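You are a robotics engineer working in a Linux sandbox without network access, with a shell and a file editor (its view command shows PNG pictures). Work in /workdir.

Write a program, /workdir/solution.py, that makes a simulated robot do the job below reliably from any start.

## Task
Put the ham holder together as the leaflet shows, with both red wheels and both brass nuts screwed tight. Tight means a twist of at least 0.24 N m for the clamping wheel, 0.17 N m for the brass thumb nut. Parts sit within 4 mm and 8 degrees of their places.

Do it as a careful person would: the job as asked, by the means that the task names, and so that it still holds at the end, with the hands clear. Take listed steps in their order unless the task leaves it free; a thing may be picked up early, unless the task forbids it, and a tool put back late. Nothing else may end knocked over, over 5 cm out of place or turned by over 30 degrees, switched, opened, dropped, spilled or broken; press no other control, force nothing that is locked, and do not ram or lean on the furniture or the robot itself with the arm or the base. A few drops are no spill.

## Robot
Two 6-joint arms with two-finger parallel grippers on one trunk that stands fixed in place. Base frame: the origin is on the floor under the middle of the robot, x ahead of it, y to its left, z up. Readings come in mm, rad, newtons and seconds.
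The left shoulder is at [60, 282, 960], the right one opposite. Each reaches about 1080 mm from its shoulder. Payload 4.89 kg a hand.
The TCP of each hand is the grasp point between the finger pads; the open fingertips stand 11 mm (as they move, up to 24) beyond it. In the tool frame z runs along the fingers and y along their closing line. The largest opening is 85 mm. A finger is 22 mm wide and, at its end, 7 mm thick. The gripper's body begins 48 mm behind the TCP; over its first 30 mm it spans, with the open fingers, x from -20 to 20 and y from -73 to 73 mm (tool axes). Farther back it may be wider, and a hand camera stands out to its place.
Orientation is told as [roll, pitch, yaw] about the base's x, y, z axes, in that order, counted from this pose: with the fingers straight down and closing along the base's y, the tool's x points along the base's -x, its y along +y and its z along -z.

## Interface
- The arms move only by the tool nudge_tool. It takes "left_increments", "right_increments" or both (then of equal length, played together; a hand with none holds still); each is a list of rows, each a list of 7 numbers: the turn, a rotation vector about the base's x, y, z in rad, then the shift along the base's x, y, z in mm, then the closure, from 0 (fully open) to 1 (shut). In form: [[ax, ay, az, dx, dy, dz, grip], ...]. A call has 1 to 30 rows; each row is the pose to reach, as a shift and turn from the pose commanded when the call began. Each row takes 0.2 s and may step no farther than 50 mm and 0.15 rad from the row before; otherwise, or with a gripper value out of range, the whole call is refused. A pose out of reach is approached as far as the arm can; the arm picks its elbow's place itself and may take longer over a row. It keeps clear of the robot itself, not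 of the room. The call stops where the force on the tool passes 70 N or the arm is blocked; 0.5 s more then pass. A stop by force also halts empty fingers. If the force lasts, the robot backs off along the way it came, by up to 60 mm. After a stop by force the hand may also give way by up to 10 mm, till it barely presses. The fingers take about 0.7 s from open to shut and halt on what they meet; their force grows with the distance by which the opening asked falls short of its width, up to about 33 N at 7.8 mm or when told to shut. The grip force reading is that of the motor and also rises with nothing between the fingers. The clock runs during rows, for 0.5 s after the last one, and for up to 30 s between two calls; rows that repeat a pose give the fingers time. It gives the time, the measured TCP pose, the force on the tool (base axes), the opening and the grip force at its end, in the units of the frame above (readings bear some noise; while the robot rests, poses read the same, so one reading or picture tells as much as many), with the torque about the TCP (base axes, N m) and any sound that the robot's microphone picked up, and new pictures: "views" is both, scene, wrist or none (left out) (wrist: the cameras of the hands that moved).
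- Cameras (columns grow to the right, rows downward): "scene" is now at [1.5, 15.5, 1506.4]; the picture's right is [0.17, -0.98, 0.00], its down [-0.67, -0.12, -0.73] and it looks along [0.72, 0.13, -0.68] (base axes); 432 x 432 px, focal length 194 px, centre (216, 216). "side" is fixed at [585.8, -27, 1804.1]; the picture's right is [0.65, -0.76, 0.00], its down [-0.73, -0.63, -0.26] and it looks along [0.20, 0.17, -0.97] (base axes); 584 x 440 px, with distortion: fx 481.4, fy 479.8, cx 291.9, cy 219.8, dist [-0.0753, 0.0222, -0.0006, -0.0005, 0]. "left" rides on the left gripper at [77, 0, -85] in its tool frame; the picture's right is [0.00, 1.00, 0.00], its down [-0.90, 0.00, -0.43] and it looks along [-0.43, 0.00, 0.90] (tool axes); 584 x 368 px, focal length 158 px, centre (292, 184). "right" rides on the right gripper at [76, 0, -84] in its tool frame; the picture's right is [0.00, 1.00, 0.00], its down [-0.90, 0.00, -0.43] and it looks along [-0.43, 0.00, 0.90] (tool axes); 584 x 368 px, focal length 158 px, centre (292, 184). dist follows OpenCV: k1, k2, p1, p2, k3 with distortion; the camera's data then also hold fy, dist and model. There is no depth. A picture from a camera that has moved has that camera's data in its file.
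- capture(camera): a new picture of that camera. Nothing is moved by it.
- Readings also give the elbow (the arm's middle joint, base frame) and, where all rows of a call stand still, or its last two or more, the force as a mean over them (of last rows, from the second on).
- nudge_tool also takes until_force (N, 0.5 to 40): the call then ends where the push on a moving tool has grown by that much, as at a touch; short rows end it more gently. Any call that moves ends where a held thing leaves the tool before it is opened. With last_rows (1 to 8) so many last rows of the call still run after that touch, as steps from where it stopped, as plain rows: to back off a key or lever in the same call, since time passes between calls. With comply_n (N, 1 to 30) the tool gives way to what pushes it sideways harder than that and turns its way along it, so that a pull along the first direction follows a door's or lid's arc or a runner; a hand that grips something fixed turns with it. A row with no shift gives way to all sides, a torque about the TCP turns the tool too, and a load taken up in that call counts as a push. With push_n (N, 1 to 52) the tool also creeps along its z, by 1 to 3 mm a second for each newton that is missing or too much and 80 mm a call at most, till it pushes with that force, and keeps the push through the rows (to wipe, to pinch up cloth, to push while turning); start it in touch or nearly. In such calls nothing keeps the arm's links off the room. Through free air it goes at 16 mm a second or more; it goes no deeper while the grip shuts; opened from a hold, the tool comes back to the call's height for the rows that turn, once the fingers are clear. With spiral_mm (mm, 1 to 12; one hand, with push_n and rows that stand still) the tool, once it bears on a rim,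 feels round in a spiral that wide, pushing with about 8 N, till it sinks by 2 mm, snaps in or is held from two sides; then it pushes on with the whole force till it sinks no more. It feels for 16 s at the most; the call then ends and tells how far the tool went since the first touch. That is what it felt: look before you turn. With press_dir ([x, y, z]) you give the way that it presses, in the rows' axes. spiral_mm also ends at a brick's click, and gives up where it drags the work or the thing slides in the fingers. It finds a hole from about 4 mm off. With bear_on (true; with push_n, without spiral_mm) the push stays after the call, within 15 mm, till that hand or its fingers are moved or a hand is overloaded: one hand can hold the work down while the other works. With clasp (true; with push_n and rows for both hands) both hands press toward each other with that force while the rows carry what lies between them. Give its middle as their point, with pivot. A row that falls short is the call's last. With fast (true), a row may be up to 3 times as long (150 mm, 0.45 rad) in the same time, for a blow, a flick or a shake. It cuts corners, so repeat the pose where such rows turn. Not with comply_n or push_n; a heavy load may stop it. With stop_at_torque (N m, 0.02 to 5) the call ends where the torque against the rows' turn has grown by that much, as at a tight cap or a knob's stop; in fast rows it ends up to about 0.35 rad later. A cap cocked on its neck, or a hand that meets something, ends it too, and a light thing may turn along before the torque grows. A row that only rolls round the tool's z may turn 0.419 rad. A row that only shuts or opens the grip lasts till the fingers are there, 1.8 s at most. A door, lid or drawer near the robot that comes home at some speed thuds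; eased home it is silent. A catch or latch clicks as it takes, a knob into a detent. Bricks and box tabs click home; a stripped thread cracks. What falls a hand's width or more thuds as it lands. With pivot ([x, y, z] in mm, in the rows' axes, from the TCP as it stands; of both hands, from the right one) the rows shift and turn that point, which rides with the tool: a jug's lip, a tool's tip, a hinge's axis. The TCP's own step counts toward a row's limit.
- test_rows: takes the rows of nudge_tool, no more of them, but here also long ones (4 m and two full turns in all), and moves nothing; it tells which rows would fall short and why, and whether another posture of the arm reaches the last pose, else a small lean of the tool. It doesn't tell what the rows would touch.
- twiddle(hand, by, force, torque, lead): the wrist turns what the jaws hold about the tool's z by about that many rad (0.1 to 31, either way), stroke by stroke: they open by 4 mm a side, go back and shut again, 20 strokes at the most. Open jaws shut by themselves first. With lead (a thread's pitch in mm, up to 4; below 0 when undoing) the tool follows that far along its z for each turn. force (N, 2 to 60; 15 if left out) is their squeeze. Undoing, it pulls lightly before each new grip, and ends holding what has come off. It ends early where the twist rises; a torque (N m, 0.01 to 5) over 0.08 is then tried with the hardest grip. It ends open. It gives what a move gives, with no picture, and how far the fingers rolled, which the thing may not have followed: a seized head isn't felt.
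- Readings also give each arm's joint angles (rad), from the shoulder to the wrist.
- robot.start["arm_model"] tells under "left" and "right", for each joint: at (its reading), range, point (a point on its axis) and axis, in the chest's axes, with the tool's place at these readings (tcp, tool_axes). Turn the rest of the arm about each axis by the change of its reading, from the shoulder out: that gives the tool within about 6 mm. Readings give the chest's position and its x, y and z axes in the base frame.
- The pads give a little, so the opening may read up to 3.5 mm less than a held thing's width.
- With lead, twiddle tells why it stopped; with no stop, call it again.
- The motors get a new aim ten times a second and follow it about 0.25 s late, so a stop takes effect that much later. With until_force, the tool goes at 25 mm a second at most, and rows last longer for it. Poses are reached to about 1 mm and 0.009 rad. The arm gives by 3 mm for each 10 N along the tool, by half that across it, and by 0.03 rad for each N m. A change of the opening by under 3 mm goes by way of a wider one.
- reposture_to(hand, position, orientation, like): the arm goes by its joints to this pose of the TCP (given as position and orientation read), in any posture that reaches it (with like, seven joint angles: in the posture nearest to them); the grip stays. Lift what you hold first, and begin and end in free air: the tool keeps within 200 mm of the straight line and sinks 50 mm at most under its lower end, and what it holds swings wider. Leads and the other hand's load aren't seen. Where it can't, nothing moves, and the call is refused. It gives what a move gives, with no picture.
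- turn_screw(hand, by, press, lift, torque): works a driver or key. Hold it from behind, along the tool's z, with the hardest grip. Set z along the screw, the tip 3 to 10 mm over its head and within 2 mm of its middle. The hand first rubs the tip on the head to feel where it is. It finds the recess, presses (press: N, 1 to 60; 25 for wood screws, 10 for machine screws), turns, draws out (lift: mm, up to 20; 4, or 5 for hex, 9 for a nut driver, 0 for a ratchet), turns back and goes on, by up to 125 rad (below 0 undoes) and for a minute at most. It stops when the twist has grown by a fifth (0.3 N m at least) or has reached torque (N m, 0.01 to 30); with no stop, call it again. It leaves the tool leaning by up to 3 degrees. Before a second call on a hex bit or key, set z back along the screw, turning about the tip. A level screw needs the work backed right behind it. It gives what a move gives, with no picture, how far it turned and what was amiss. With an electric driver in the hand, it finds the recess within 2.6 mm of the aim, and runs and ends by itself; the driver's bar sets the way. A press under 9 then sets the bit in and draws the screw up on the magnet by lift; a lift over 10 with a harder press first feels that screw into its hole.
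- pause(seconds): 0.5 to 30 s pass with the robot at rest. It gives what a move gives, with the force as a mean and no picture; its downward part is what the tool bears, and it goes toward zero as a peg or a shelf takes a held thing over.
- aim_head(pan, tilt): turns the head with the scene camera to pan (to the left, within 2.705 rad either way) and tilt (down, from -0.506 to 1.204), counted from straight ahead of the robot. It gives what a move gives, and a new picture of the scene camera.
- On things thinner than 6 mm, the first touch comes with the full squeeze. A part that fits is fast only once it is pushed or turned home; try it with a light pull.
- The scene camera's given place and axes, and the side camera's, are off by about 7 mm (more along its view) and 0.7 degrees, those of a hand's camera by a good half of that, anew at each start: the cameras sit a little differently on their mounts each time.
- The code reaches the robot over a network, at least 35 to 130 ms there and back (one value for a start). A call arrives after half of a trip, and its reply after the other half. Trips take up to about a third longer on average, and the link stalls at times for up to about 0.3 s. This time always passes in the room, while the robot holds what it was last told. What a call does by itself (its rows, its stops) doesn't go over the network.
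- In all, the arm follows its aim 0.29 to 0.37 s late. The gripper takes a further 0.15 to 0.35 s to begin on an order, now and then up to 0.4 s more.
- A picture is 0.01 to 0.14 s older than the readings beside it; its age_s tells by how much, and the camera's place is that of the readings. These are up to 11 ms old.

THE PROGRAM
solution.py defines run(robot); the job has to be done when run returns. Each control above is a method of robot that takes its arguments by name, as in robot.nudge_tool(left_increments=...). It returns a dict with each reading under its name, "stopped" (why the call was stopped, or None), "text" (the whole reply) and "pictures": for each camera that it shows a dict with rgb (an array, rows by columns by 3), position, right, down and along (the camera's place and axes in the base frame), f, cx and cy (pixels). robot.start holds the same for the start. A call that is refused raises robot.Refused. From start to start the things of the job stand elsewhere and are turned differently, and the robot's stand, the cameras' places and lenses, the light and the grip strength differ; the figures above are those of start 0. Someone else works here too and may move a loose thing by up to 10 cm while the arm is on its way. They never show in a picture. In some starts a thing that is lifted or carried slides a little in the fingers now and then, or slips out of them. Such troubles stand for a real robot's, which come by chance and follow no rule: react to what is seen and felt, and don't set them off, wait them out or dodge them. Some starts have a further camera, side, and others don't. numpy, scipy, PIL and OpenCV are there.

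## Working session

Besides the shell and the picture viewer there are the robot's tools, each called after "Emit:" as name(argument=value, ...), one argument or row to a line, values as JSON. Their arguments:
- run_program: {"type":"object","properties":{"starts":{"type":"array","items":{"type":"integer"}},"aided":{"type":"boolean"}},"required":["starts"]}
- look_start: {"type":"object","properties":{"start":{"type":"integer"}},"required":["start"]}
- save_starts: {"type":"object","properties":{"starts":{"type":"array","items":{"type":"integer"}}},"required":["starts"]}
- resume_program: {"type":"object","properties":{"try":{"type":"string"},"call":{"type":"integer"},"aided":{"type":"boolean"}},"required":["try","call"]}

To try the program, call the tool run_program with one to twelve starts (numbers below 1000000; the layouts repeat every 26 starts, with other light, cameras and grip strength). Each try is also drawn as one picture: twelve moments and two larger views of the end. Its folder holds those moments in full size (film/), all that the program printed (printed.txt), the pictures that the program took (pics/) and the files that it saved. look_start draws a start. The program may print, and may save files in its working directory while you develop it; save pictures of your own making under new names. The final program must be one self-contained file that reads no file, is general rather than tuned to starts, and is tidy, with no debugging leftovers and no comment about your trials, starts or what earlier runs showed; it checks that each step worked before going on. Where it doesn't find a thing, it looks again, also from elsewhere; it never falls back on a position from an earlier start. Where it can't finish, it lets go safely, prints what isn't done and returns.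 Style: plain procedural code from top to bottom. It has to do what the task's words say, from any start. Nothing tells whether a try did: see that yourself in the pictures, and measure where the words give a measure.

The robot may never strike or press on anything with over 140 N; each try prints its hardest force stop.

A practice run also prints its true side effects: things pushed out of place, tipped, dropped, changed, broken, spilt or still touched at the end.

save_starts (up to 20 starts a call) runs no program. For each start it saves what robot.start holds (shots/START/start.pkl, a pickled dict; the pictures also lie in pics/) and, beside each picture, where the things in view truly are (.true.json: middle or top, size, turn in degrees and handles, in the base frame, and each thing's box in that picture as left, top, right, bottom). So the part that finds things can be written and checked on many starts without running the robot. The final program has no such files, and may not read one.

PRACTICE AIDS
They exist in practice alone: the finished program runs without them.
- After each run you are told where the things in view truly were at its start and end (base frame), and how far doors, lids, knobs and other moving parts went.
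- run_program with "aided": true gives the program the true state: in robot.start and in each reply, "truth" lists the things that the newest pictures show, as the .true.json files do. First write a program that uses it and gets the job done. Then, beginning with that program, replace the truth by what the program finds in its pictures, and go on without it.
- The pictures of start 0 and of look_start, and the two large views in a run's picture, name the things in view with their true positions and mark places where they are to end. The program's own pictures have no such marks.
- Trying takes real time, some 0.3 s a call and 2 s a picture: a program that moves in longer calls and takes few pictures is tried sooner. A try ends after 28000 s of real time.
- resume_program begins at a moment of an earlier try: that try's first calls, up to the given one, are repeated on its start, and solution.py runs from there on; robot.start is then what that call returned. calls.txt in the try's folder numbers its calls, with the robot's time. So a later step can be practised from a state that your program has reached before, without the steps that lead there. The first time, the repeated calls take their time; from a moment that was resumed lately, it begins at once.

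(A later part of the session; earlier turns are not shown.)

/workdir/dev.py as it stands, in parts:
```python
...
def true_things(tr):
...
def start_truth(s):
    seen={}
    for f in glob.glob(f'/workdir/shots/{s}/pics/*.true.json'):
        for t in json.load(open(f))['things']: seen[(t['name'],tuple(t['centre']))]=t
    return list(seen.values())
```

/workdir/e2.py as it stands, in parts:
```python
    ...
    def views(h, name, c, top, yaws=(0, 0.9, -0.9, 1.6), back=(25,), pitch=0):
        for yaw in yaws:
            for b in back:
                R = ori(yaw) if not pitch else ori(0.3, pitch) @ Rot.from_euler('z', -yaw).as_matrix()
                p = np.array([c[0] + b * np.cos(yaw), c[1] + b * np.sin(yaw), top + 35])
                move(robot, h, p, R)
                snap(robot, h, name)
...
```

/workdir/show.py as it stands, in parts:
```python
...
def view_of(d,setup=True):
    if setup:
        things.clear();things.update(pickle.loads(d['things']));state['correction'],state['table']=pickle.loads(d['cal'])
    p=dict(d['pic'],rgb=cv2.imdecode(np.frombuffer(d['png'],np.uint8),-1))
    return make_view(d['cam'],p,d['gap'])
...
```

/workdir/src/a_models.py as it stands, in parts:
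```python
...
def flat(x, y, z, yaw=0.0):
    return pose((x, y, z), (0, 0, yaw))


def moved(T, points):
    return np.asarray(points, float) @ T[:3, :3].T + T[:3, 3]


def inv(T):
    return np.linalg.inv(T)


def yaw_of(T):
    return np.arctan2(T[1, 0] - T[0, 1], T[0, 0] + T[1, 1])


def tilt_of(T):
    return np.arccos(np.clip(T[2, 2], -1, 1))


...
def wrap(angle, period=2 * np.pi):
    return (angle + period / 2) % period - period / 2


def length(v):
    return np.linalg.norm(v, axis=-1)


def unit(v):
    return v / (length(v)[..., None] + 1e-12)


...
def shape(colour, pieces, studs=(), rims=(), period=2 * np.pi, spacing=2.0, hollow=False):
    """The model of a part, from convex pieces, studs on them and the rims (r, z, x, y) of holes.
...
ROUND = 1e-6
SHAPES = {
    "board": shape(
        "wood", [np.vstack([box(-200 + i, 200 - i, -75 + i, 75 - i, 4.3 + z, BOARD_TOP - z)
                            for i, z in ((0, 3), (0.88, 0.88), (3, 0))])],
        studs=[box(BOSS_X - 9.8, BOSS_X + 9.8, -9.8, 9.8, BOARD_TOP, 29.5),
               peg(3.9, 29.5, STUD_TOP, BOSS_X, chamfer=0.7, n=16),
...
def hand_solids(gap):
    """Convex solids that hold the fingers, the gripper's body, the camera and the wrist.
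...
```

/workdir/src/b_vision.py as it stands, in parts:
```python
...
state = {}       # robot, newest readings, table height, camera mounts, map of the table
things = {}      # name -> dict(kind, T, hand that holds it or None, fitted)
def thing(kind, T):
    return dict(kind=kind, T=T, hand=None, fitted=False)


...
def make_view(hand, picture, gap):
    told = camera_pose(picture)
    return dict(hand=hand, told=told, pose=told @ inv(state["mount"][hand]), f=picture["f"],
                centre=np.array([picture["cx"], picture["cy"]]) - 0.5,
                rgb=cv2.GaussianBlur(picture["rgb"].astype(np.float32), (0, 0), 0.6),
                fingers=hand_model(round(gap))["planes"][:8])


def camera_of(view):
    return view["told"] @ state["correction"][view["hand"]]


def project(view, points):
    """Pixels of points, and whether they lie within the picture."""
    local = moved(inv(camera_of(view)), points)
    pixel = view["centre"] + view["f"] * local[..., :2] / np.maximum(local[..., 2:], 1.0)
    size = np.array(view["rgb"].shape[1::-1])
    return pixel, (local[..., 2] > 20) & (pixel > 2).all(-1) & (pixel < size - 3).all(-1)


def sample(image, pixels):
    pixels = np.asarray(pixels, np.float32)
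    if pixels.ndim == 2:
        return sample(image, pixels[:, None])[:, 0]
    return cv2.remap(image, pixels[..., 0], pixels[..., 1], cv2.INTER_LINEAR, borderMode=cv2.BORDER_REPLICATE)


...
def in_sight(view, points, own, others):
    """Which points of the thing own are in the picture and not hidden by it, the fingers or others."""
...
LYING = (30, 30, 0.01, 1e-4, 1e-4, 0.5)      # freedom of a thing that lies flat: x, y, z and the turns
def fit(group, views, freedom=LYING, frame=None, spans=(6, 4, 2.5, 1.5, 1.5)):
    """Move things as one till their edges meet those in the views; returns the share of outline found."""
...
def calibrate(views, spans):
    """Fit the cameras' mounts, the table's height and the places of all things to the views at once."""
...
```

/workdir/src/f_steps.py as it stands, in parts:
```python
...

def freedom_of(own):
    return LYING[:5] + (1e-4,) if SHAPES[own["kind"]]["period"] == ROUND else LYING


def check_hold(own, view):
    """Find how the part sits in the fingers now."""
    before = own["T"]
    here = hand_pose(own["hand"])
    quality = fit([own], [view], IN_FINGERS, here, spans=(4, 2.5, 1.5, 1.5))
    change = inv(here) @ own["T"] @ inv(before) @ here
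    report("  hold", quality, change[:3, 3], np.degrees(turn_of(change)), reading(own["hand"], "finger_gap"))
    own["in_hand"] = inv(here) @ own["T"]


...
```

View /workdir/v/a.png

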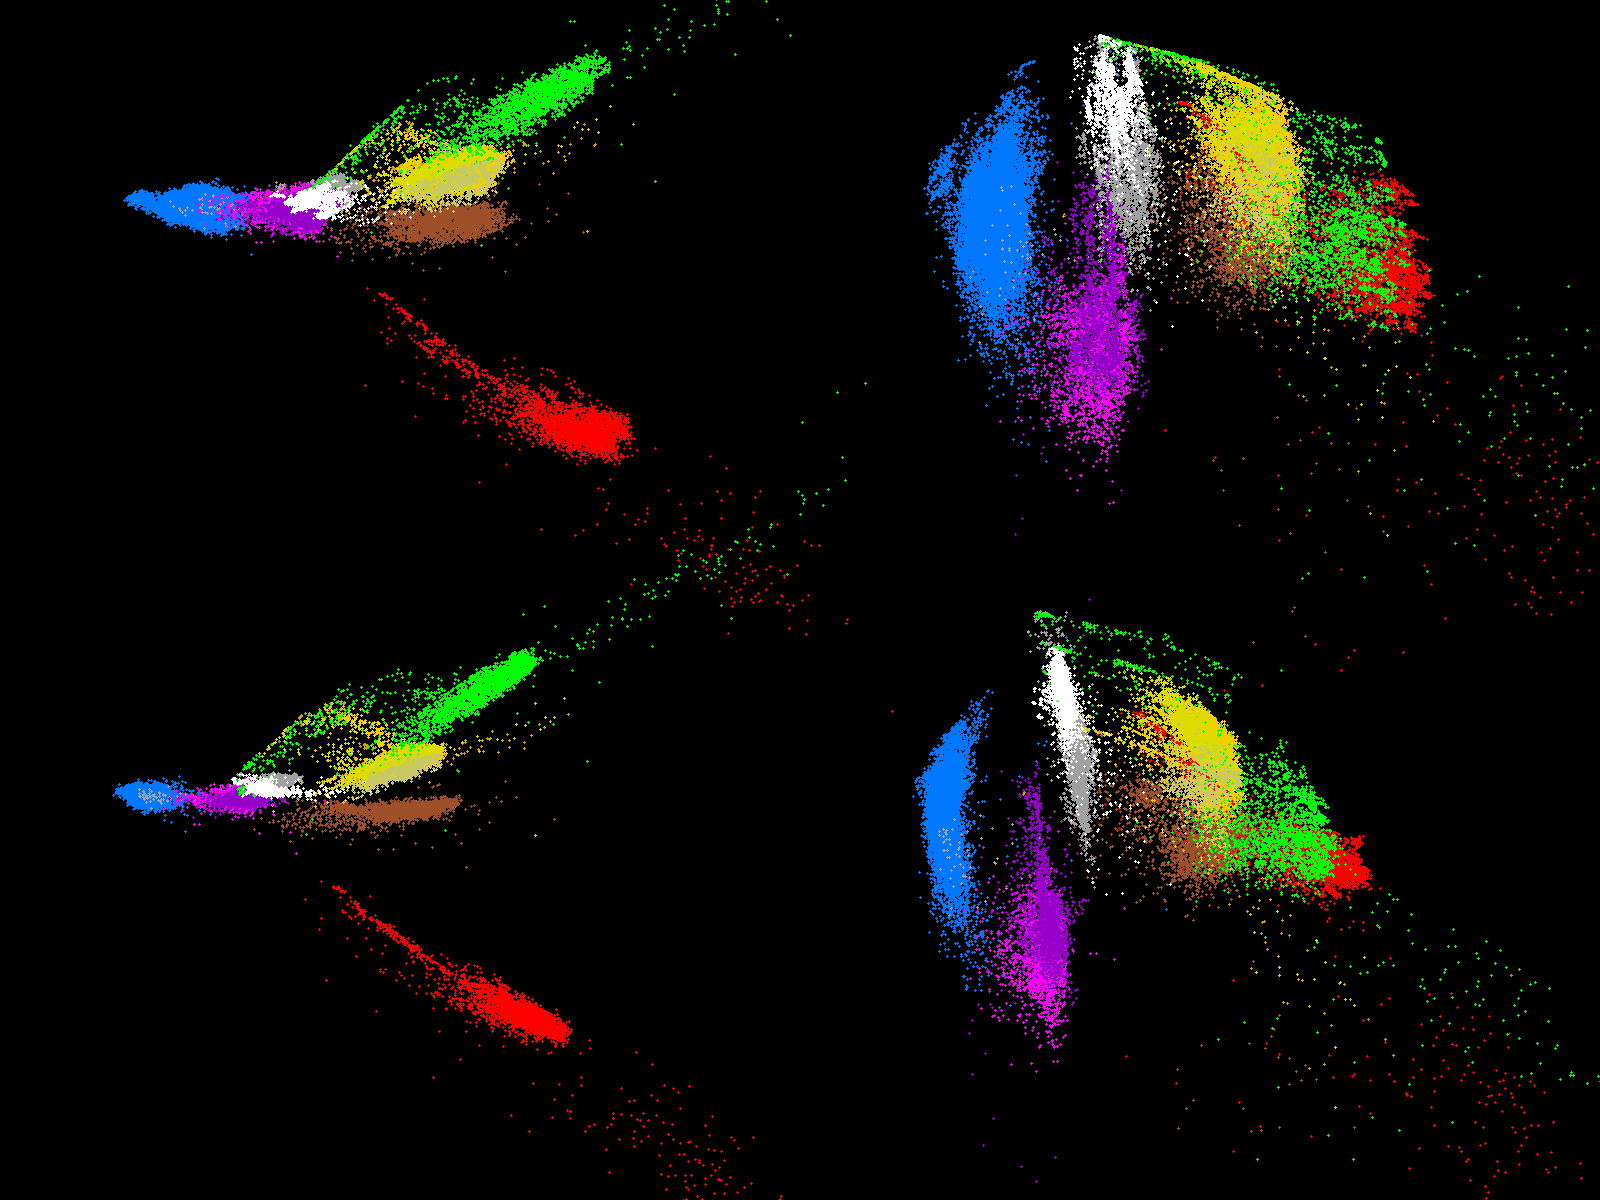

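```bash
cd /workdir; cat > src/c_search.py <<'E'


# ---------------------------------------------------------------- searching by colour

CELL = 3.0
MAP_X, MAP_Y = np.arange(520, 1240, CELL), np.arange(-520, 940, CELL)
MAP = np.dstack([*np.meshgrid(MAP_X, MAP_Y, indexing="ij"), np.zeros((len(MAP_X), len(MAP_Y)))])


def ramp(value, start, end):
    return np.clip((value - start) / (end - start), 0, 1)


def paint(view, corners, mask):
    """Mark in mask what a convex solid covers in the picture."""
    pixel, inside = project(view, corners)
    if inside.any():
        cv2.fillConvexPoly(mask, cv2.convexHull(np.clip(pixel, -3000, 3000).astype(np.int32)), 1)


def colours_of(view):
    """How well each pixel matches each colour, judged against the blue of the table."""
    if "colours" not in view:
        rgb = view["rgb"]
        blue = rgb[(rgb[..., 2] > 1.25 * rgb[..., 0]) & (rgb[..., 2] > 40)]
        if len(blue) > 3000:
            state["blue"][view["hand"]] = np.median(blue, 0)
        r, g, b = np.log((rgb + 8) / (state["blue"][view["hand"]] + 8)).transpose(2, 0, 1).astype(np.float32)
        warm, green, light = r - b, g - (r + b) / 2, (r + g + b) / 3
        neutral, tinted = ramp(warm, 0.12, 0.25) * ramp(warm, 0.75, 0.6), ramp(warm, 0.5, 0.7)
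        glare = ramp(rgb[..., :2].min(-1), 215, 245)
        hand = np.zeros(rgb.shape[:2], np.uint8)
        for solid in hand_solids(view["gap"])[:8]:
            paint(view, moved(view["pose"], np.minimum(solid, (99, 99, 80))), hand)
        view["colours"] = dict(
            table=ramp(warm, 0.22, 0.12) * ramp(abs(green), 0.12, 0.06),
            black=neutral * ramp(light, 0.25, -0.1), grey=neutral * ramp(light, -0.35, -0.05),
            white=neutral * ramp(light, 0, 0.25), red=ramp(green, -0.1, -0.2),
            wood=tinted * ramp(green, 0, 0.03) * ramp(green, 0.22, 0.15),
            brown=tinted * ramp(green, 0.04, 0.01) * ramp(green, -0.16, -0.1),
            brass=np.maximum(ramp(warm, 0.3, 0.5) * ramp(green, 0.08, 0.15), 0.7 * glare),
            open=1 - hand.astype(np.float32))
    return view["colours"]


def on_level(view, image, z):
    """A picture as it falls on the map at height z, and how much each cell of that counts."""
    points = MAP + (0, 0, z)
    pixel, inside = project(view, points)
    ray = camera_of(view)[:3, 3] - points
    weight = inside * sample(colours_of(view)["open"], pixel) * np.clip(100 * ray[..., 2] / (ray ** 2).sum(-1), 0, 1)
    return sample(image.astype(np.float32), pixel), weight ** 2


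def unexplained(view, colour, own):
    """Where a view shows a colour that none of the other known things accounts for."""
    mask = np.zeros(view["rgb"].shape[:2], np.uint8)
    for other in things.values():
        model = SHAPES[other["kind"]]
        if other is not own and colour in ALIKE.get(model["colour"], model["colour"]):
            for solid in model["solids"]:
                paint(view, moved(other["T"], solid), mask)
    return colours_of(view)[colour] * (1 - cv2.dilate(mask, np.ones((3, 3))))


ALIKE = {"wood": "wood brass", "white": "white grey brass", "grey": "grey white black brass",
         "black": "black grey", "brown": "brown wood"}


def top_view(model, T, x, y):
    """The height of a model's top over points of the map; -inf beside it."""
    top = np.full(x.shape, -np.inf)
    for planes in model["planes"]:
        a, b, c, d = (planes @ inv(T)).T[..., None, None]
        z = -(a * x + b * y + d) / np.where(abs(c) < 1e-6, 1e-6, c)
        upper, lower = np.where(c > -1e-6, z, np.inf).min(0), np.where(c <= -1e-6, z, -np.inf).max(0)
        top = np.maximum(top, np.where(upper > lower, upper, -np.inf))
    return top


def candidates(own, views, rest, count=3):
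    """The likeliest poses of a thing that lies as rest does, by its colour and its shape from above."""
    model = SHAPES[own["kind"]]
    radius = length(moved(rest, model["corners"])[:, :2]).max()
    cells = int(radius / CELL) + 5
    x, y = np.mgrid[-cells:cells + 1, -cells:cells + 1] * CELL
    top = np.maximum(top_view(model, rest, x, y), 0).astype(np.float32)
    around = cv2.dilate(top, np.ones((9, 9))) * (cv2.dilate(top, np.ones((3, 3))) == 0)
    weights = (top > 0) / (top > 0).sum() - 0.6 * (around > 0) / (around > 0).sum()
    level = np.round((top + around) / 8) * 8
    images = [unexplained(view, model["colour"], own) for view in views]
    layers = []
    for z in np.unique(level):
        if abs(weights[level == z]).sum() > 0.03:
            shown, weight = np.array([on_level(v, image, z) for v, image in zip(views, images)]).transpose(1, 0, 2, 3)
            layers.append(((shown * weight).sum(0) / (weight.sum(0) + 0.003), weights * (level == z)))
    period = model["period"] if tilt_of(rest) < 0.1 else 2 * np.pi
    yaws = np.arange(0, period, min(0.4, 12 / radius))
    scores = []
    for yaw in yaws:
        turn = cv2.getRotationMatrix2D((cells, cells), np.degrees(yaw), 1)
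        scores.append(sum(cv2.filter2D(layer, -1, cv2.warpAffine(kernel, turn, kernel.shape))
                          for layer, kernel in layers))
    score, best_yaw = np.max(scores, 0) * state["over_table"], yaws[np.argmax(scores, 0)]
    found = []
    for _ in range(count):
        cell = np.unravel_index(score.argmax(), score.shape)
        found.append((score[cell], flat(*MAP[cell][:2], 0, best_yaw[cell]) @ rest))
        score[length(MAP - MAP[cell]) < min(radius, 25)] = 0
    return found


def colour_share(own, views):
    """The share of a thing's surface, as the views see it, that has its colour."""
    model = SHAPES[own["kind"]]
    skin = model["skin"][::len(model["skin"]) // 300 + 1]
    points, normals = moved(own["T"], skin[:, :3]), skin[:, 3:] @ own["T"][:3, :3].T
    shown = [np.zeros(4)]
    for view in views:
        facing = points[(unit(camera_of(view)[:3, 3] - points) * normals).sum(1) > 0.3]
        pixel = project(view, facing[in_sight(view, facing, own, things.values())])[0]
        if len(pixel):
            shown.append(sample(colours_of(view)[model["colour"]], pixel))
    return np.concatenate(shown).mean()


def freedom_of(own):
    standing_round = SHAPES[own["kind"]]["period"] == ROUND and abs(own["T"][2, 2]) > 0.9
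    return LYING[:5] + (1e-4,) if standing_round else LYING


def locate(own, views, rests):
    """Find a thing anywhere on the table; returns how well the best pose matches, from 0 to 1."""
    found = sorted((c for rest in rests for c in candidates(own, views, rest)), key=lambda c: -c[0])
    best = (0.0, own["T"])
    for score, T in found[:5]:
        if score > max(0.15, 0.7 * found[0][0]):
            for flip in (0, np.pi) if own["kind"] in ("board", "post") else (0,):
                own["T"] = T @ flat(0, 0, 0, flip)
                quality = fit([own], views, freedom_of(own))
                best = max(best, (0.7 * quality + 0.3 * score, own["T"]), key=lambda b: b[0])
    own["T"] = best[1]
    return best[0]


# ---------------------------------------------------------------- the map of the table

def note_bare_table(views):
    """Add the table that views show bare to the map. What stays unexplained on it counts as an obstacle."""
    for view in views:
        shown, weight = on_level(view, cv2.erode(colours_of(view)["table"], np.ones((2, 2))), state["table"])
        state["bare"] |= (shown > 0.7) & (weight > 0.004)
    cleaned = cv2.morphologyEx(state["bare"].astype(np.uint8), cv2.MORPH_OPEN, np.ones((5, 5)))
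    _, labels, stats, _ = cv2.connectedComponentsWithStats(cleaned)
    table = labels == 1 + stats[1:, cv2.CC_STAT_AREA].argmax()
    outline = cv2.convexHull(cv2.findNonZero(table.astype(np.uint8)))
    state["over_table"] = cv2.fillConvexPoly(np.zeros(table.shape, np.uint8), outline, 1) > 0


def footprint(own):
    mask = np.zeros(MAP.shape[:2], np.uint8)
    for solid in SHAPES[own["kind"]]["solids"]:
        cells = (moved(own["T"], solid)[:, 1::-1] - MAP[0, 0, 1::-1]) / CELL
        cv2.fillConvexPoly(mask, cv2.convexHull(np.round(cells).astype(np.int32)), 1)
    return mask > 0


def map_the_rest():
    """Take whatever else stands on the table, such as the leaflet, for a steep heap over its hidden patch."""
    covered = np.any([footprint(own) for own in things.values()], 0)
    near_parts = distance_transform_edt(~covered) * CELL < 9
    depth = distance_transform_edt(~(state["bare"] | near_parts)) * CELL
    heaps = cv2.dilate((depth > 14).astype(np.uint8), np.ones((13, 13))) & (depth > 0)
    state["clear"] = state["over_table"] & (heaps == 0)
    depth[~state["over_table"] | (heaps == 0)] = 0
    points = (MAP + np.minimum(4 * depth, 300)[..., None] * (0, 0, 1))[::2, ::2][depth[::2, ::2] > 0]
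    state["clutter"] = points + (0, 0, state["table"])


def at_map(image, points):
    cells = np.round((points[..., :2] - MAP[0, 0, :2]) / CELL).astype(int)
    return image[np.clip(cells[..., 0], 0, len(MAP_X) - 1), np.clip(cells[..., 1], 0, len(MAP_Y) - 1)]


def free_space(*without):
    """For each cell of the map, the distance to the table's edge or to the nearest thing."""
    free = state["clear"].copy()
    for own in things.values():
        if not own["hand"] and not any(own is other for other in without):
            free &= ~footprint(own)
    return distance_transform_edt(free) * CELL
E
python - <<'E'
s=open('/workdir/src/b_vision.py').read()
s=s.replace('''f=picture["f"],
''','''gap=gap, f=picture["f"],
''')
open('/workdir/src/b_vision.py','w').write(s)
s=open('/workdir/src/f_steps.py').read()
i=s.index('def freedom_of');j=s.index('def check_hold')
open('/workdir/src/f_steps.py','w').write(s[:i]+s[j:])
E
cat > t8.py <<'E'
exec(open('show.py').read().split("if __name__")[0])
ORDER=['board','dish','holder','arm','post','saddle','cradle','bar','wheel1','wheel2','nut1','nut2']
def errs(TT):
    r=[]
    for n,t in things.items():
        u=min((u for u in TT.values() if u['kind']==t['kind']),key=lambda u:length((u['T']-t['T'])[:2,3]))
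        e=length((u['T']-t['T'])[:2,3]);a=np.degrees(wrap(yaw_of(u['T'])-yaw_of(t['T']),SHAPES[t['kind']]['period']))
        r.append(f"{n}:{e:.0f}/{a:.0f}({Q.get(n,0):.2f})")
    return ' '.join(r)
for s in [int(a) for a in sys.argv[1:]]:
    D,m=pickle.load(open(f'runs/011_start{s}/views.pkl','rb'));state['mount']=m
    V=[view_of(d) for d in D[:8]];things.clear();TT=true_things(start_truth(s))
    state['blue']={};state['bare']=np.zeros(MAP.shape[:2],bool);Q={}
    t0=time.time();note_bare_table(V)
    for n in ORDER:
        own=thing(n.rstrip('12'),np.eye(4));Q[n],own['T']=candidates(own,V,flat(0,0,state['table']),1)[0];things[n]=own
    print(s,'coarse',round(time.time()-t0,1),errs(TT))
    calibrate(V,(8,6,4,2.5,1.5))
    for n in ORDER: Q[n]=locate(things[n],V,[flat(0,0,state['table'])])
    print(s,'fine  ',round(time.time()-t0,1),errs(TT),state['table'])
    state['bare'][:]=False;note_bare_table(V);map_the_rest()
    im=np.dstack([state['bare']*160,state['clear']*90,np.any([footprint(t) for t in things.values()],0)*255]).astype(np.uint8)
    for p in state['clutter']: im[int((p[0]-520)/3),int((p[1]+520)/3)]=255
    cv2.imwrite(f'v/map{s}.png',im[::-1,::-1])
E
(python t8.py 1 2 4 > v/o1.txt 2>&1 & python t8.py 11 12 15 > v/o2.txt 2>&1; wait); cat v/o1.txt v/o2.txt
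```

```text
1 coarse 36.8 board:4/180(0.83) dish:6/-0(0.89) holder:3/5(0.81) arm:1/-2(0.85) post:3/-1(0.77) saddle:4/1(0.83) cradle:6/-6(0.76) bar:5/-2(0.84) wheel1:8/0(0.94) wheel2:4/0(0.93) nut1:7/-0(0.66) nut2:5/-0(0.65)
1 fine   82.5 board:1/-0(0.91) dish:1/-0(0.86) holder:1/0(0.91) arm:0/0(0.91) post:0/-0(0.93) saddle:1/0(0.92) cradle:1/-1(0.77) bar:1/0(0.88) wheel1:1/0(0.93) wheel2:1/0(0.91) nut1:1/-0(0.83) nut2:1/-0(0.86) 739.9951072798082
2 coarse 30.8 board:6/-1(0.84) dish:6/-0(0.90) holder:6/5(0.83) arm:4/-2(0.81) post:38/-98(0.64) saddle:4/-1(0.73) cradle:5/-1(0.84) bar:6/1(0.85) wheel1:3/-0(0.93) wheel2:4/-0(0.91) nut1:2/0(0.77) nut2:2/0(0.65)
2 fine   65.8 board:1/0(0.90) dish:2/-0(0.86) holder:1/-0(0.85) arm:1/-0(0.85) post:1/0(0.87) saddle:1/0(0.91) cradle:1/0(0.85) bar:1/0(0.85) wheel1:1/-0(0.89) wheel2:2/-0(0.90) nut1:1/0(0.88) nut2:1/0(0.86) 739.5166767474917
4 coarse 27.4 board:4/179(0.89) dish:2/0(0.93) holder:1/-5(0.87) arm:1/-1(0.90) post:4/6(0.75) saddle:2/3(0.75) cradle:1/-3(0.81) bar:2/4(0.87) wheel1:0/-0(0.91) wheel2:2/0(0.90) nut1:1/-0(0.82) nut2:1/-0(0.72)
4 fine   64.3 board:1/0(0.89) dish:1/0(0.83) holder:1/-0(0.89) arm:0/-0(0.90) post:1/1(0.92) saddle:0/-0(0.89) cradle:1/-1(0.68) bar:0/-0(0.80) wheel1:1/-0(0.88) wheel2:1/0(0.87) nut1:1/-0(0.84) nut2:1/-0(0.81) 739.8396373025671
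11 coarse 36.0 board:4/1(0.87) dish:6/-0(0.92) holder:4/3(0.80) arm:9/0(0.71) post:6/172(0.66) saddle:3/7(0.69) cradle:4/0(0.78) bar:6/-3(0.87) wheel1:4/-0(0.90) wheel2:4/0(0.86) nut1:4/0(0.77) nut2:6/-0(0.76)
11 fine   87.2 board:1/0(0.91) dish:2/-0(0.83) holder:2/-0(0.87) arm:1/-0(0.88) post:1/0(0.87) saddle:0/0(0.92) cradle:2/-0(0.79) bar:2/-0(0.84) wheel1:2/-0(0.89) wheel2:2/0(0.87) nut1:2/0(0.82) nut2:1/-0(0.83) 740.003431647083
12 coarse 28.0 board:5/1(0.86) dish:5/-0(0.89) holder:6/4(0.83) arm:0/-2(0.89) post:4/6(0.74) saddle:4/2(0.83) cradle:6/-2(0.79) bar:5/-3(0.86) wheel1:8/-0(0.92) wheel2:8/0(0.87) nut1:6/0(0.84) nut2:5/-0(0.81)
12 fine   60.2 board:0/-0(0.91) dish:1/-0(0.87) holder:1/-0(0.89) arm:1/-0(0.84) post:0/0(0.91) saddle:1/-0(0.89) cradle:1/-0(0.80) bar:1/0(0.84) wheel1:1/-0(0.90) wheel2:1/0(0.90) nut1:1/0(0.85) nut2:1/-0(0.89) 739.3247574416206
15 coarse 28.4 board:8/1(0.82) dish:3/-0(0.91) holder:2/-3(0.85) arm:2/1(0.87) post:3/-180(0.77) saddle:4/-1(0.78) cradle:2/-0(0.80) bar:3/2(0.87) wheel1:1/-0(0.91) wheel2:4/0(0.89) nut1:3/0(0.79) nut2:1/-0(0.76)
15 fine   65.0 board:0/-0(0.88) dish:1/-0(0.86) holder:1/-1(0.87) arm:1/-0(0.90) post:0/-0(0.91) saddle:1/-0(0.90) cradle:1/-1(0.75) bar:0/-0(0.81) wheel1:1/-0(0.84) wheel2:1/0(0.88) nut1:0/0(0.80) nut2:0/-0(0.85) 740.2759833025268
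```

```bash
cd /workdir && ls -la . src && wc -l src/*.py && cat src/a_models.py
```

```text
.:
total 2384
drwxr-xr-x  8 agent agent    4096 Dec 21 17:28 .
drwxr-xr-x 22 root  root     4096 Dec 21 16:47 ..
-rw-r--r--  1 agent agent    3643 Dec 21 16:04 P.pkl
-rw-r--r--  1 agent agent    3673 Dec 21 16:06 P2.pkl
-rw-r--r--  1 agent agent     769 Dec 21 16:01 ba.py
-rw-r--r--  1 agent agent     454 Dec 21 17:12 build.py
-rw-r--r--  1 agent agent    3272 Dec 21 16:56 cal0.pkl
-rw-r--r--  1 agent agent    2076 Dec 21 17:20 dev.py
-rw-r--r--  1 agent agent     877 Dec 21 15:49 e1.py
-rw-r--r--  1 agent agent    2106 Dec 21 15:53 e2.py
-rw-r--r--  1 agent agent    1579 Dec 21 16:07 e3.py
-rw-r--r--  1 agent agent 2220704 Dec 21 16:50 free.pkl
-rw-r--r--  1 agent agent    2569 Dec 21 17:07 hook.py
-rw-r--r--  1 agent agent     871 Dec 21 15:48 lay.py
-rw-r--r--  1 agent agent    9341 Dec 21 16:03 meas.py
-rw-r--r--  1 agent agent    1171 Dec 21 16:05 meas2.py
-rw-r--r--  1 agent agent    1494 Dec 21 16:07 meas3.py
-rw-r--r--  1 agent agent     532 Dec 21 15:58 mont.py
drwxr-xr-x  2 agent agent    4096 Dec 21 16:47 pics
drwxr-xr-x 24 agent agent    4096 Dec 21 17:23 runs
drwxr-xr-x 28 agent agent    4096 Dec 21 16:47 shots
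-rw-r--r--  1 agent agent    1395 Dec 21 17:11 show.py
-rw-r--r--  1 agent agent   35749 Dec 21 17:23 solution.py
-rw-r--r--  1 agent agent    1260 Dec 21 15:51 sr.py
drwxr-xr-x  2 agent agent    4096 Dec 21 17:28 src
drwxr-xr-x  3 agent agent    4096 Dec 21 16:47 start0
-rw-r--r--  1 agent agent    1505 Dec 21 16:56 t1.py
-rw-r--r--  1 agent agent    1256 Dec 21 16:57 t2.py
-rw-r--r--  1 agent agent    2563 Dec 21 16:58 t3.py
-rw-r--r--  1 agent agent     283 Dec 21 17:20 t4.py
-rw-r--r--  1 agent agent     689 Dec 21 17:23 t5.py
-rw-r--r--  1 agent agent    1090 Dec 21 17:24 t6.py
-rw-r--r--  1 agent agent    2747 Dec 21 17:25 t7.py
-rw-r--r--  1 agent agent    1503 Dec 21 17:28 t8.py
-rw-r--r--  1 agent agent    1616 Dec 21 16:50 tabmap.py
-rw-r--r--  1 agent agent     789 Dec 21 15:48 tri.py
-rw-r--r--  1 agent agent     362 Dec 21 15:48 up.py
drwxr-xr-x  2 agent agent    4096 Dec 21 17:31 v
-rw-r--r--  1 agent agent    3653 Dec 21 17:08 x1.py
-rw-r--r--  1 agent agent    1614 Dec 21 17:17 x2.py
-rw-r--r--  1 agent agent    1187 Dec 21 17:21 x3.py
-rw-r--r--  1 agent agent    1199 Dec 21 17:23 x4.py
-rw-r--r--  1 agent agent    2368 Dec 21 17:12 xc.py
-rw-r--r--  1 agent agent    1780 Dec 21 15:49 xlib.py

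src:
total 60
drwxr-xr-x 2 agent agent 4096 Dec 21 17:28 .
drwxr-xr-x 8 agent agent 4096 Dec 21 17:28 ..
-rw-r--r-- 1 agent agent 8916 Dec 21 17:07 a_models.py
-rw-r--r-- 1 agent agent 9273 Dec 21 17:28 b_vision.py
-rw-r--r-- 1 agent agent 9254 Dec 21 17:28 c_search.py
-rw-r--r-- 1 agent agent 7050 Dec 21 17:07 d_motion.py
-rw-r--r-- 1 agent agent 1973 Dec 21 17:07 e_grasps.py
-rw-r--r-- 1 agent agent 2293 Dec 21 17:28 f_steps.py
  211 src/a_models.py
  203 src/b_vision.py
  191 src/c_search.py
  171 src/d_motion.py
   43 src/e_grasps.py
   55 src/f_steps.py
  874 total
"""Put the ham holder together as its leaflet shows.

The hand cameras are calibrated on the parts themselves, and every part is located by fitting
its edge model to the pictures: on the table, in the fingers and again once it is in place.
The left hand does the fitting with its fingers upright. The board is slid to where that hand
reaches all of it, and parts that lie out of its reach are first brought nearer.

Lengths are in mm, angles in rad, poses are 4 x 4 matrices in the base frame.
"""
from functools import lru_cache
from itertools import product

import cv2
import numpy as np
from scipy.ndimage import distance_transform_edt
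from scipy.spatial import ConvexHull, cKDTree
from scipy.spatial.transform import Rotation


# ---------------------------------------------------------------- geometry

def pose(xyz=(0, 0, 0), turn=(0, 0, 0)):
    T = np.eye(4)
    T[:3, :3] = Rotation.from_rotvec(turn).as_matrix()
    T[:3, 3] = xyz
    return T


def flat(x, y, z, yaw=0.0):
    return pose((x, y, z), (0, 0, yaw))


def moved(T, points):
    return np.asarray(points, float) @ T[:3, :3].T + T[:3, 3]


def inv(T):
    return np.linalg.inv(T)


def yaw_of(T):
    return np.arctan2(T[1, 0] - T[0, 1], T[0, 0] + T[1, 1])


def tilt_of(T):
    return np.arccos(np.clip(T[2, 2], -1, 1))


def turn_of(T):
    return Rotation.from_matrix(T[:3, :3]).as_rotvec()


def wrap(angle, period=2 * np.pi):
    return (angle + period / 2) % period - period / 2


def length(v):
    return np.linalg.norm(v, axis=-1)


def unit(v):
    return v / (length(v)[..., None] + 1e-12)


# ---------------------------------------------------------------- shapes of the parts

def box(x0, x1, y0, y1, z0, z1):
    return np.array([(x, y, z) for x in (x0, x1) for y in (y0, y1) for z in (z0, z1)], float)


def ring(r, z, x=0.0, y=0.0, n=24):
    a = np.arange(n) * 2 * np.pi / n
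    return np.c_[x + r * np.cos(a), y + r * np.sin(a), np.full(n, float(z))]


def peg(r, z0, z1, x=0.0, y=0.0, chamfer=0.0, n=24):
    rings = [ring(r, z0, x, y, n), ring(r, z1 - chamfer, x, y, n), ring(r - chamfer, z1, x, y, n)]
    return np.vstack(rings)


def mirrored(half_width, corners):
    """A (y, z) profile drawn out along x, and its mirror image."""
    return [np.array([(x, side * y, z) for x in (-half_width, half_width) for y, z in corners], float)
            for side in (1, -1)]


def planes_of(points):
    return np.unique(ConvexHull(points).equations.round(6), axis=0)


def depth_in(planes, points):
    """How far points lie inside a convex solid; below 0 they are outside."""
    return -(points @ planes[:, :3].T + planes[:, 3]).max(1)


def hull_edges(points, spacing):
    """Samples along a convex solid's edges: place, tangent, both face normals, spacing."""
    hull = ConvexHull(points)
    rows = []
    for i, (corners, others) in enumerate(zip(hull.simplices, hull.neighbors)):
        for k, j in enumerate(others):
            a, b = hull.equations[i, :3], hull.equations[j, :3]
            if i < j and a @ b < 0.9999:
                p, q = points[np.delete(corners, k)]
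                n = max(1, int(length(q - p) / spacing))
                rows += [[*(p + (q - p) * (m + 0.5) / n), *unit(q - p), *a, *b, length(q - p) / n]
                         for m in range(n)]
    return np.array(rows)


def hull_skin(points, spacing):
    """Evenly strewn samples of a convex solid's surface: place and normal."""
    hull = ConvexHull(points)
    a, b, c = points[hull.simplices].transpose(1, 0, 2)
    area = np.cumsum(length(np.cross(b - a, c - a)) / 2)
    k = np.arange(max(12, int(area[-1] / spacing ** 2))) + 0.5
    face = np.searchsorted(area, k / len(k) * area[-1])
    u, v = np.sqrt(k * 0.7549 % 1)[:, None], (k * 0.5698 % 1)[:, None]
    return np.c_[a[face] * (1 - u) + b[face] * u * (1 - v) + c[face] * u * v, hull.equations[face, :3]]


def shape(colour, pieces, studs=(), rims=(), period=2 * np.pi, spacing=2.0, hollow=False):
    """The model of a part, from convex pieces, studs on them and the rims (r, z, x, y) of holes.

    period is the turn about its upright axis after which it looks the same.
    """
    solids = [*pieces, *studs]
    planes = [planes_of(s) for s in solids]
    edges, skin = [], []
    for i, solid in enumerate(solids):
        e = hull_edges(solid, spacing if i < len(pieces) else 2.0)
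        s = hull_skin(solid, 1.5 * spacing if i < len(pieces) else 4.0)
        for other in planes[:i] + planes[i + 1:]:
            e = e[depth_in(other, e[:, :3]) < -0.01]
            s = s[depth_in(other, s[:, :3]) < -0.01]
        edges.append(e)
        skin.append(s)
    for r, z, x, y in rims:
        n = int(max(12, np.pi * r))
        up = np.tile([0.0, 0.0, 1.0 if z > 0 else -1.0], (n, 1))
        tangent = np.cross(up, ring(1, 0, n=n))
        edges.append(np.c_[ring(r, z, x, y, n), tangent, up, 0 * up, np.full(n, 2 * np.pi * r / n)])
    corners = np.vstack(solids)
    return dict(colour=colour, period=period, planes=planes, solids=solids, hollow=hollow, edges=np.vstack(edges),
                skin=np.vstack(skin[:len(pieces)]), cloud=np.vstack([corners] + [s[:, :3] for s in skin]),
                corners=corners[ConvexHull(corners).vertices], radius=length(corners[:, :2]).max(),
                height=corners[:, 2].max())


# Each part has its origin in its underside; on the board, all x axes point to the rod's end.
BOARD_TOP, BOSS_X, STUD_TOP, POST_X, ROD_TOP = 24.0, -115.0, 45.0, 140.0, 169.0
HOLE_X, ARM_STUD_X, ARM_STUD_Y, ARM_STUD_TOP = 25.0, -50.0, 60.0, 64.0
ROUND = 1e-6

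SHAPES = {
    "board": shape(
        "wood", [np.vstack([box(-200 + i, 200 - i, -75 + i, 75 - i, 4.3 + z, BOARD_TOP - z)
                            for i, z in ((0, 3), (0.88, 0.88), (3, 0))])],
        studs=[box(BOSS_X - 9.8, BOSS_X + 9.8, -9.8, 9.8, BOARD_TOP, 29.5),
               peg(3.9, 29.5, STUD_TOP, BOSS_X, chamfer=0.7, n=16),
               peg(6, BOARD_TOP, 38, POST_X - HOLE_X, chamfer=1, n=16),
               peg(4, BOARD_TOP, ROD_TOP, POST_X + HOLE_X, chamfer=0.7, n=16)], spacing=4.0),
    "dish": shape("grey", [np.vstack([ring(58, 0, n=64), ring(66, 17, n=64)])],
                  rims=[(15, 3, 0, 0), (62.5, 17, 0, 0)], period=ROUND, spacing=3.0, hollow=True),
    "cradle": shape(
        "black", [*mirrored(20, [(10.9, 0), (10.9, 4), (42, 0), (42, 4)]),
                  *mirrored(20, [(42, 0), (42, 4), (76, 42), (76, 46)]),
                  box(10.9, 20, -10.9, 10.9, 0, 4), box(-20, -10.9, -10.9, 10.9, 0, 4)], period=np.pi),
    "wheel": shape("red", [peg(17, 6.7, 20, n=48), peg(13.6, 0, 6.7, n=36)], rims=[(4.45, 20, 0, 0)], period=ROUND),
    "nut": shape("brass", [peg(12.1, 5.3, 16, n=36), peg(8.6, 0, 5.3)], rims=[(3.4, 16, 0, 0)], period=ROUND),
    "holder": shape("white", [box(-20, 20, -20, 20, 0, 20)], period=np.pi / 2),
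    "dowel": shape("wood", [peg(6, 0, 32, chamfer=1)], period=ROUND, spacing=1.5),
    "post": shape("wood", [box(-45, 45, -20, 20, 0, 110)],
                  rims=[(6.4, 110, -HOLE_X, 0), (4.65, 110, HOLE_X, 0)], spacing=2.5),
    "arm": shape(
        "brown", [box(-34, 45, -20, 20, 0, 20), box(-66, -34, -75, 75, 0, 20)],
        studs=[peg(2.9, 20, ARM_STUD_TOP, ARM_STUD_X, y, chamfer=0.5, n=12) for y in (-ARM_STUD_Y, ARM_STUD_Y)],
        rims=[(6.35, 20, -HOLE_X, 0), (4.6, 20, HOLE_X, 0)]),
    "saddle": shape("wood", mirrored(14, [(0, 0), (0, 10), (36, 26), (75, 26), (75, 0)]),
                    rims=[(3.55, 26, 0, -ARM_STUD_Y), (3.55, 26, 0, ARM_STUD_Y)], period=np.pi),
    "bar": shape(
        "black", [box(-14, 14, -16, 16, 16, 21), *mirrored(14, [(16, 16), (16, 21), (36, 0), (36, 5)]),
                  *mirrored(14, [(36, 0), (36, 5), (75, 0), (75, 5)])],
        rims=[(3.6, 5, 0, -ARM_STUD_Y), (3.6, 5, 0, ARM_STUD_Y)], period=np.pi),
}


def tip_reach(gap):
    """How far the fingertips stand beyond the TCP."""
    return float(np.interp(gap, [0, 12, 25, 38.5, 51.4, 68.2, 85.3], [24, 24.4, 24, 22.8, 20.8, 16.8, 11.2]))


def hand_solids(gap):
    """Convex solids that hold the fingers, the gripper's body, the camera and the wrist.

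    The hand's frame lies in the TCP, with z up along the gripper, y along the closing line
    and the camera toward -x.
    """
    tip, g = -tip_reach(gap), gap / 2
    knuckle = box(-20, 20, g - 3, g + 31, tip + 52, tip + 62)
    finger = [np.vstack([box(-11, 11, g, g + 7.5, tip, tip + 38), box(-8, 8, g, g + 14, tip + 18, tip + 38)]),
              np.vstack([box(-14, 14, g, g + 22, tip + 38, tip + 42), knuckle]),
              np.vstack([knuckle, box(-20, 20, 14, 48, 52, 95)])]
    return [*finger, *(s * (1, -1, 1) for s in finger), box(-20, 20, -30, 30, 48, 80),
            peg(42, 72, 150, n=12), box(-100, -35, -24, 24, 68, 130), peg(50, 150, 290, n=12)]


@lru_cache(maxsize=None)
def hand_model(gap):
    solids = hand_solids(gap)
    return dict(planes=[planes_of(s) for s in solids], corners=np.vstack(solids))
```

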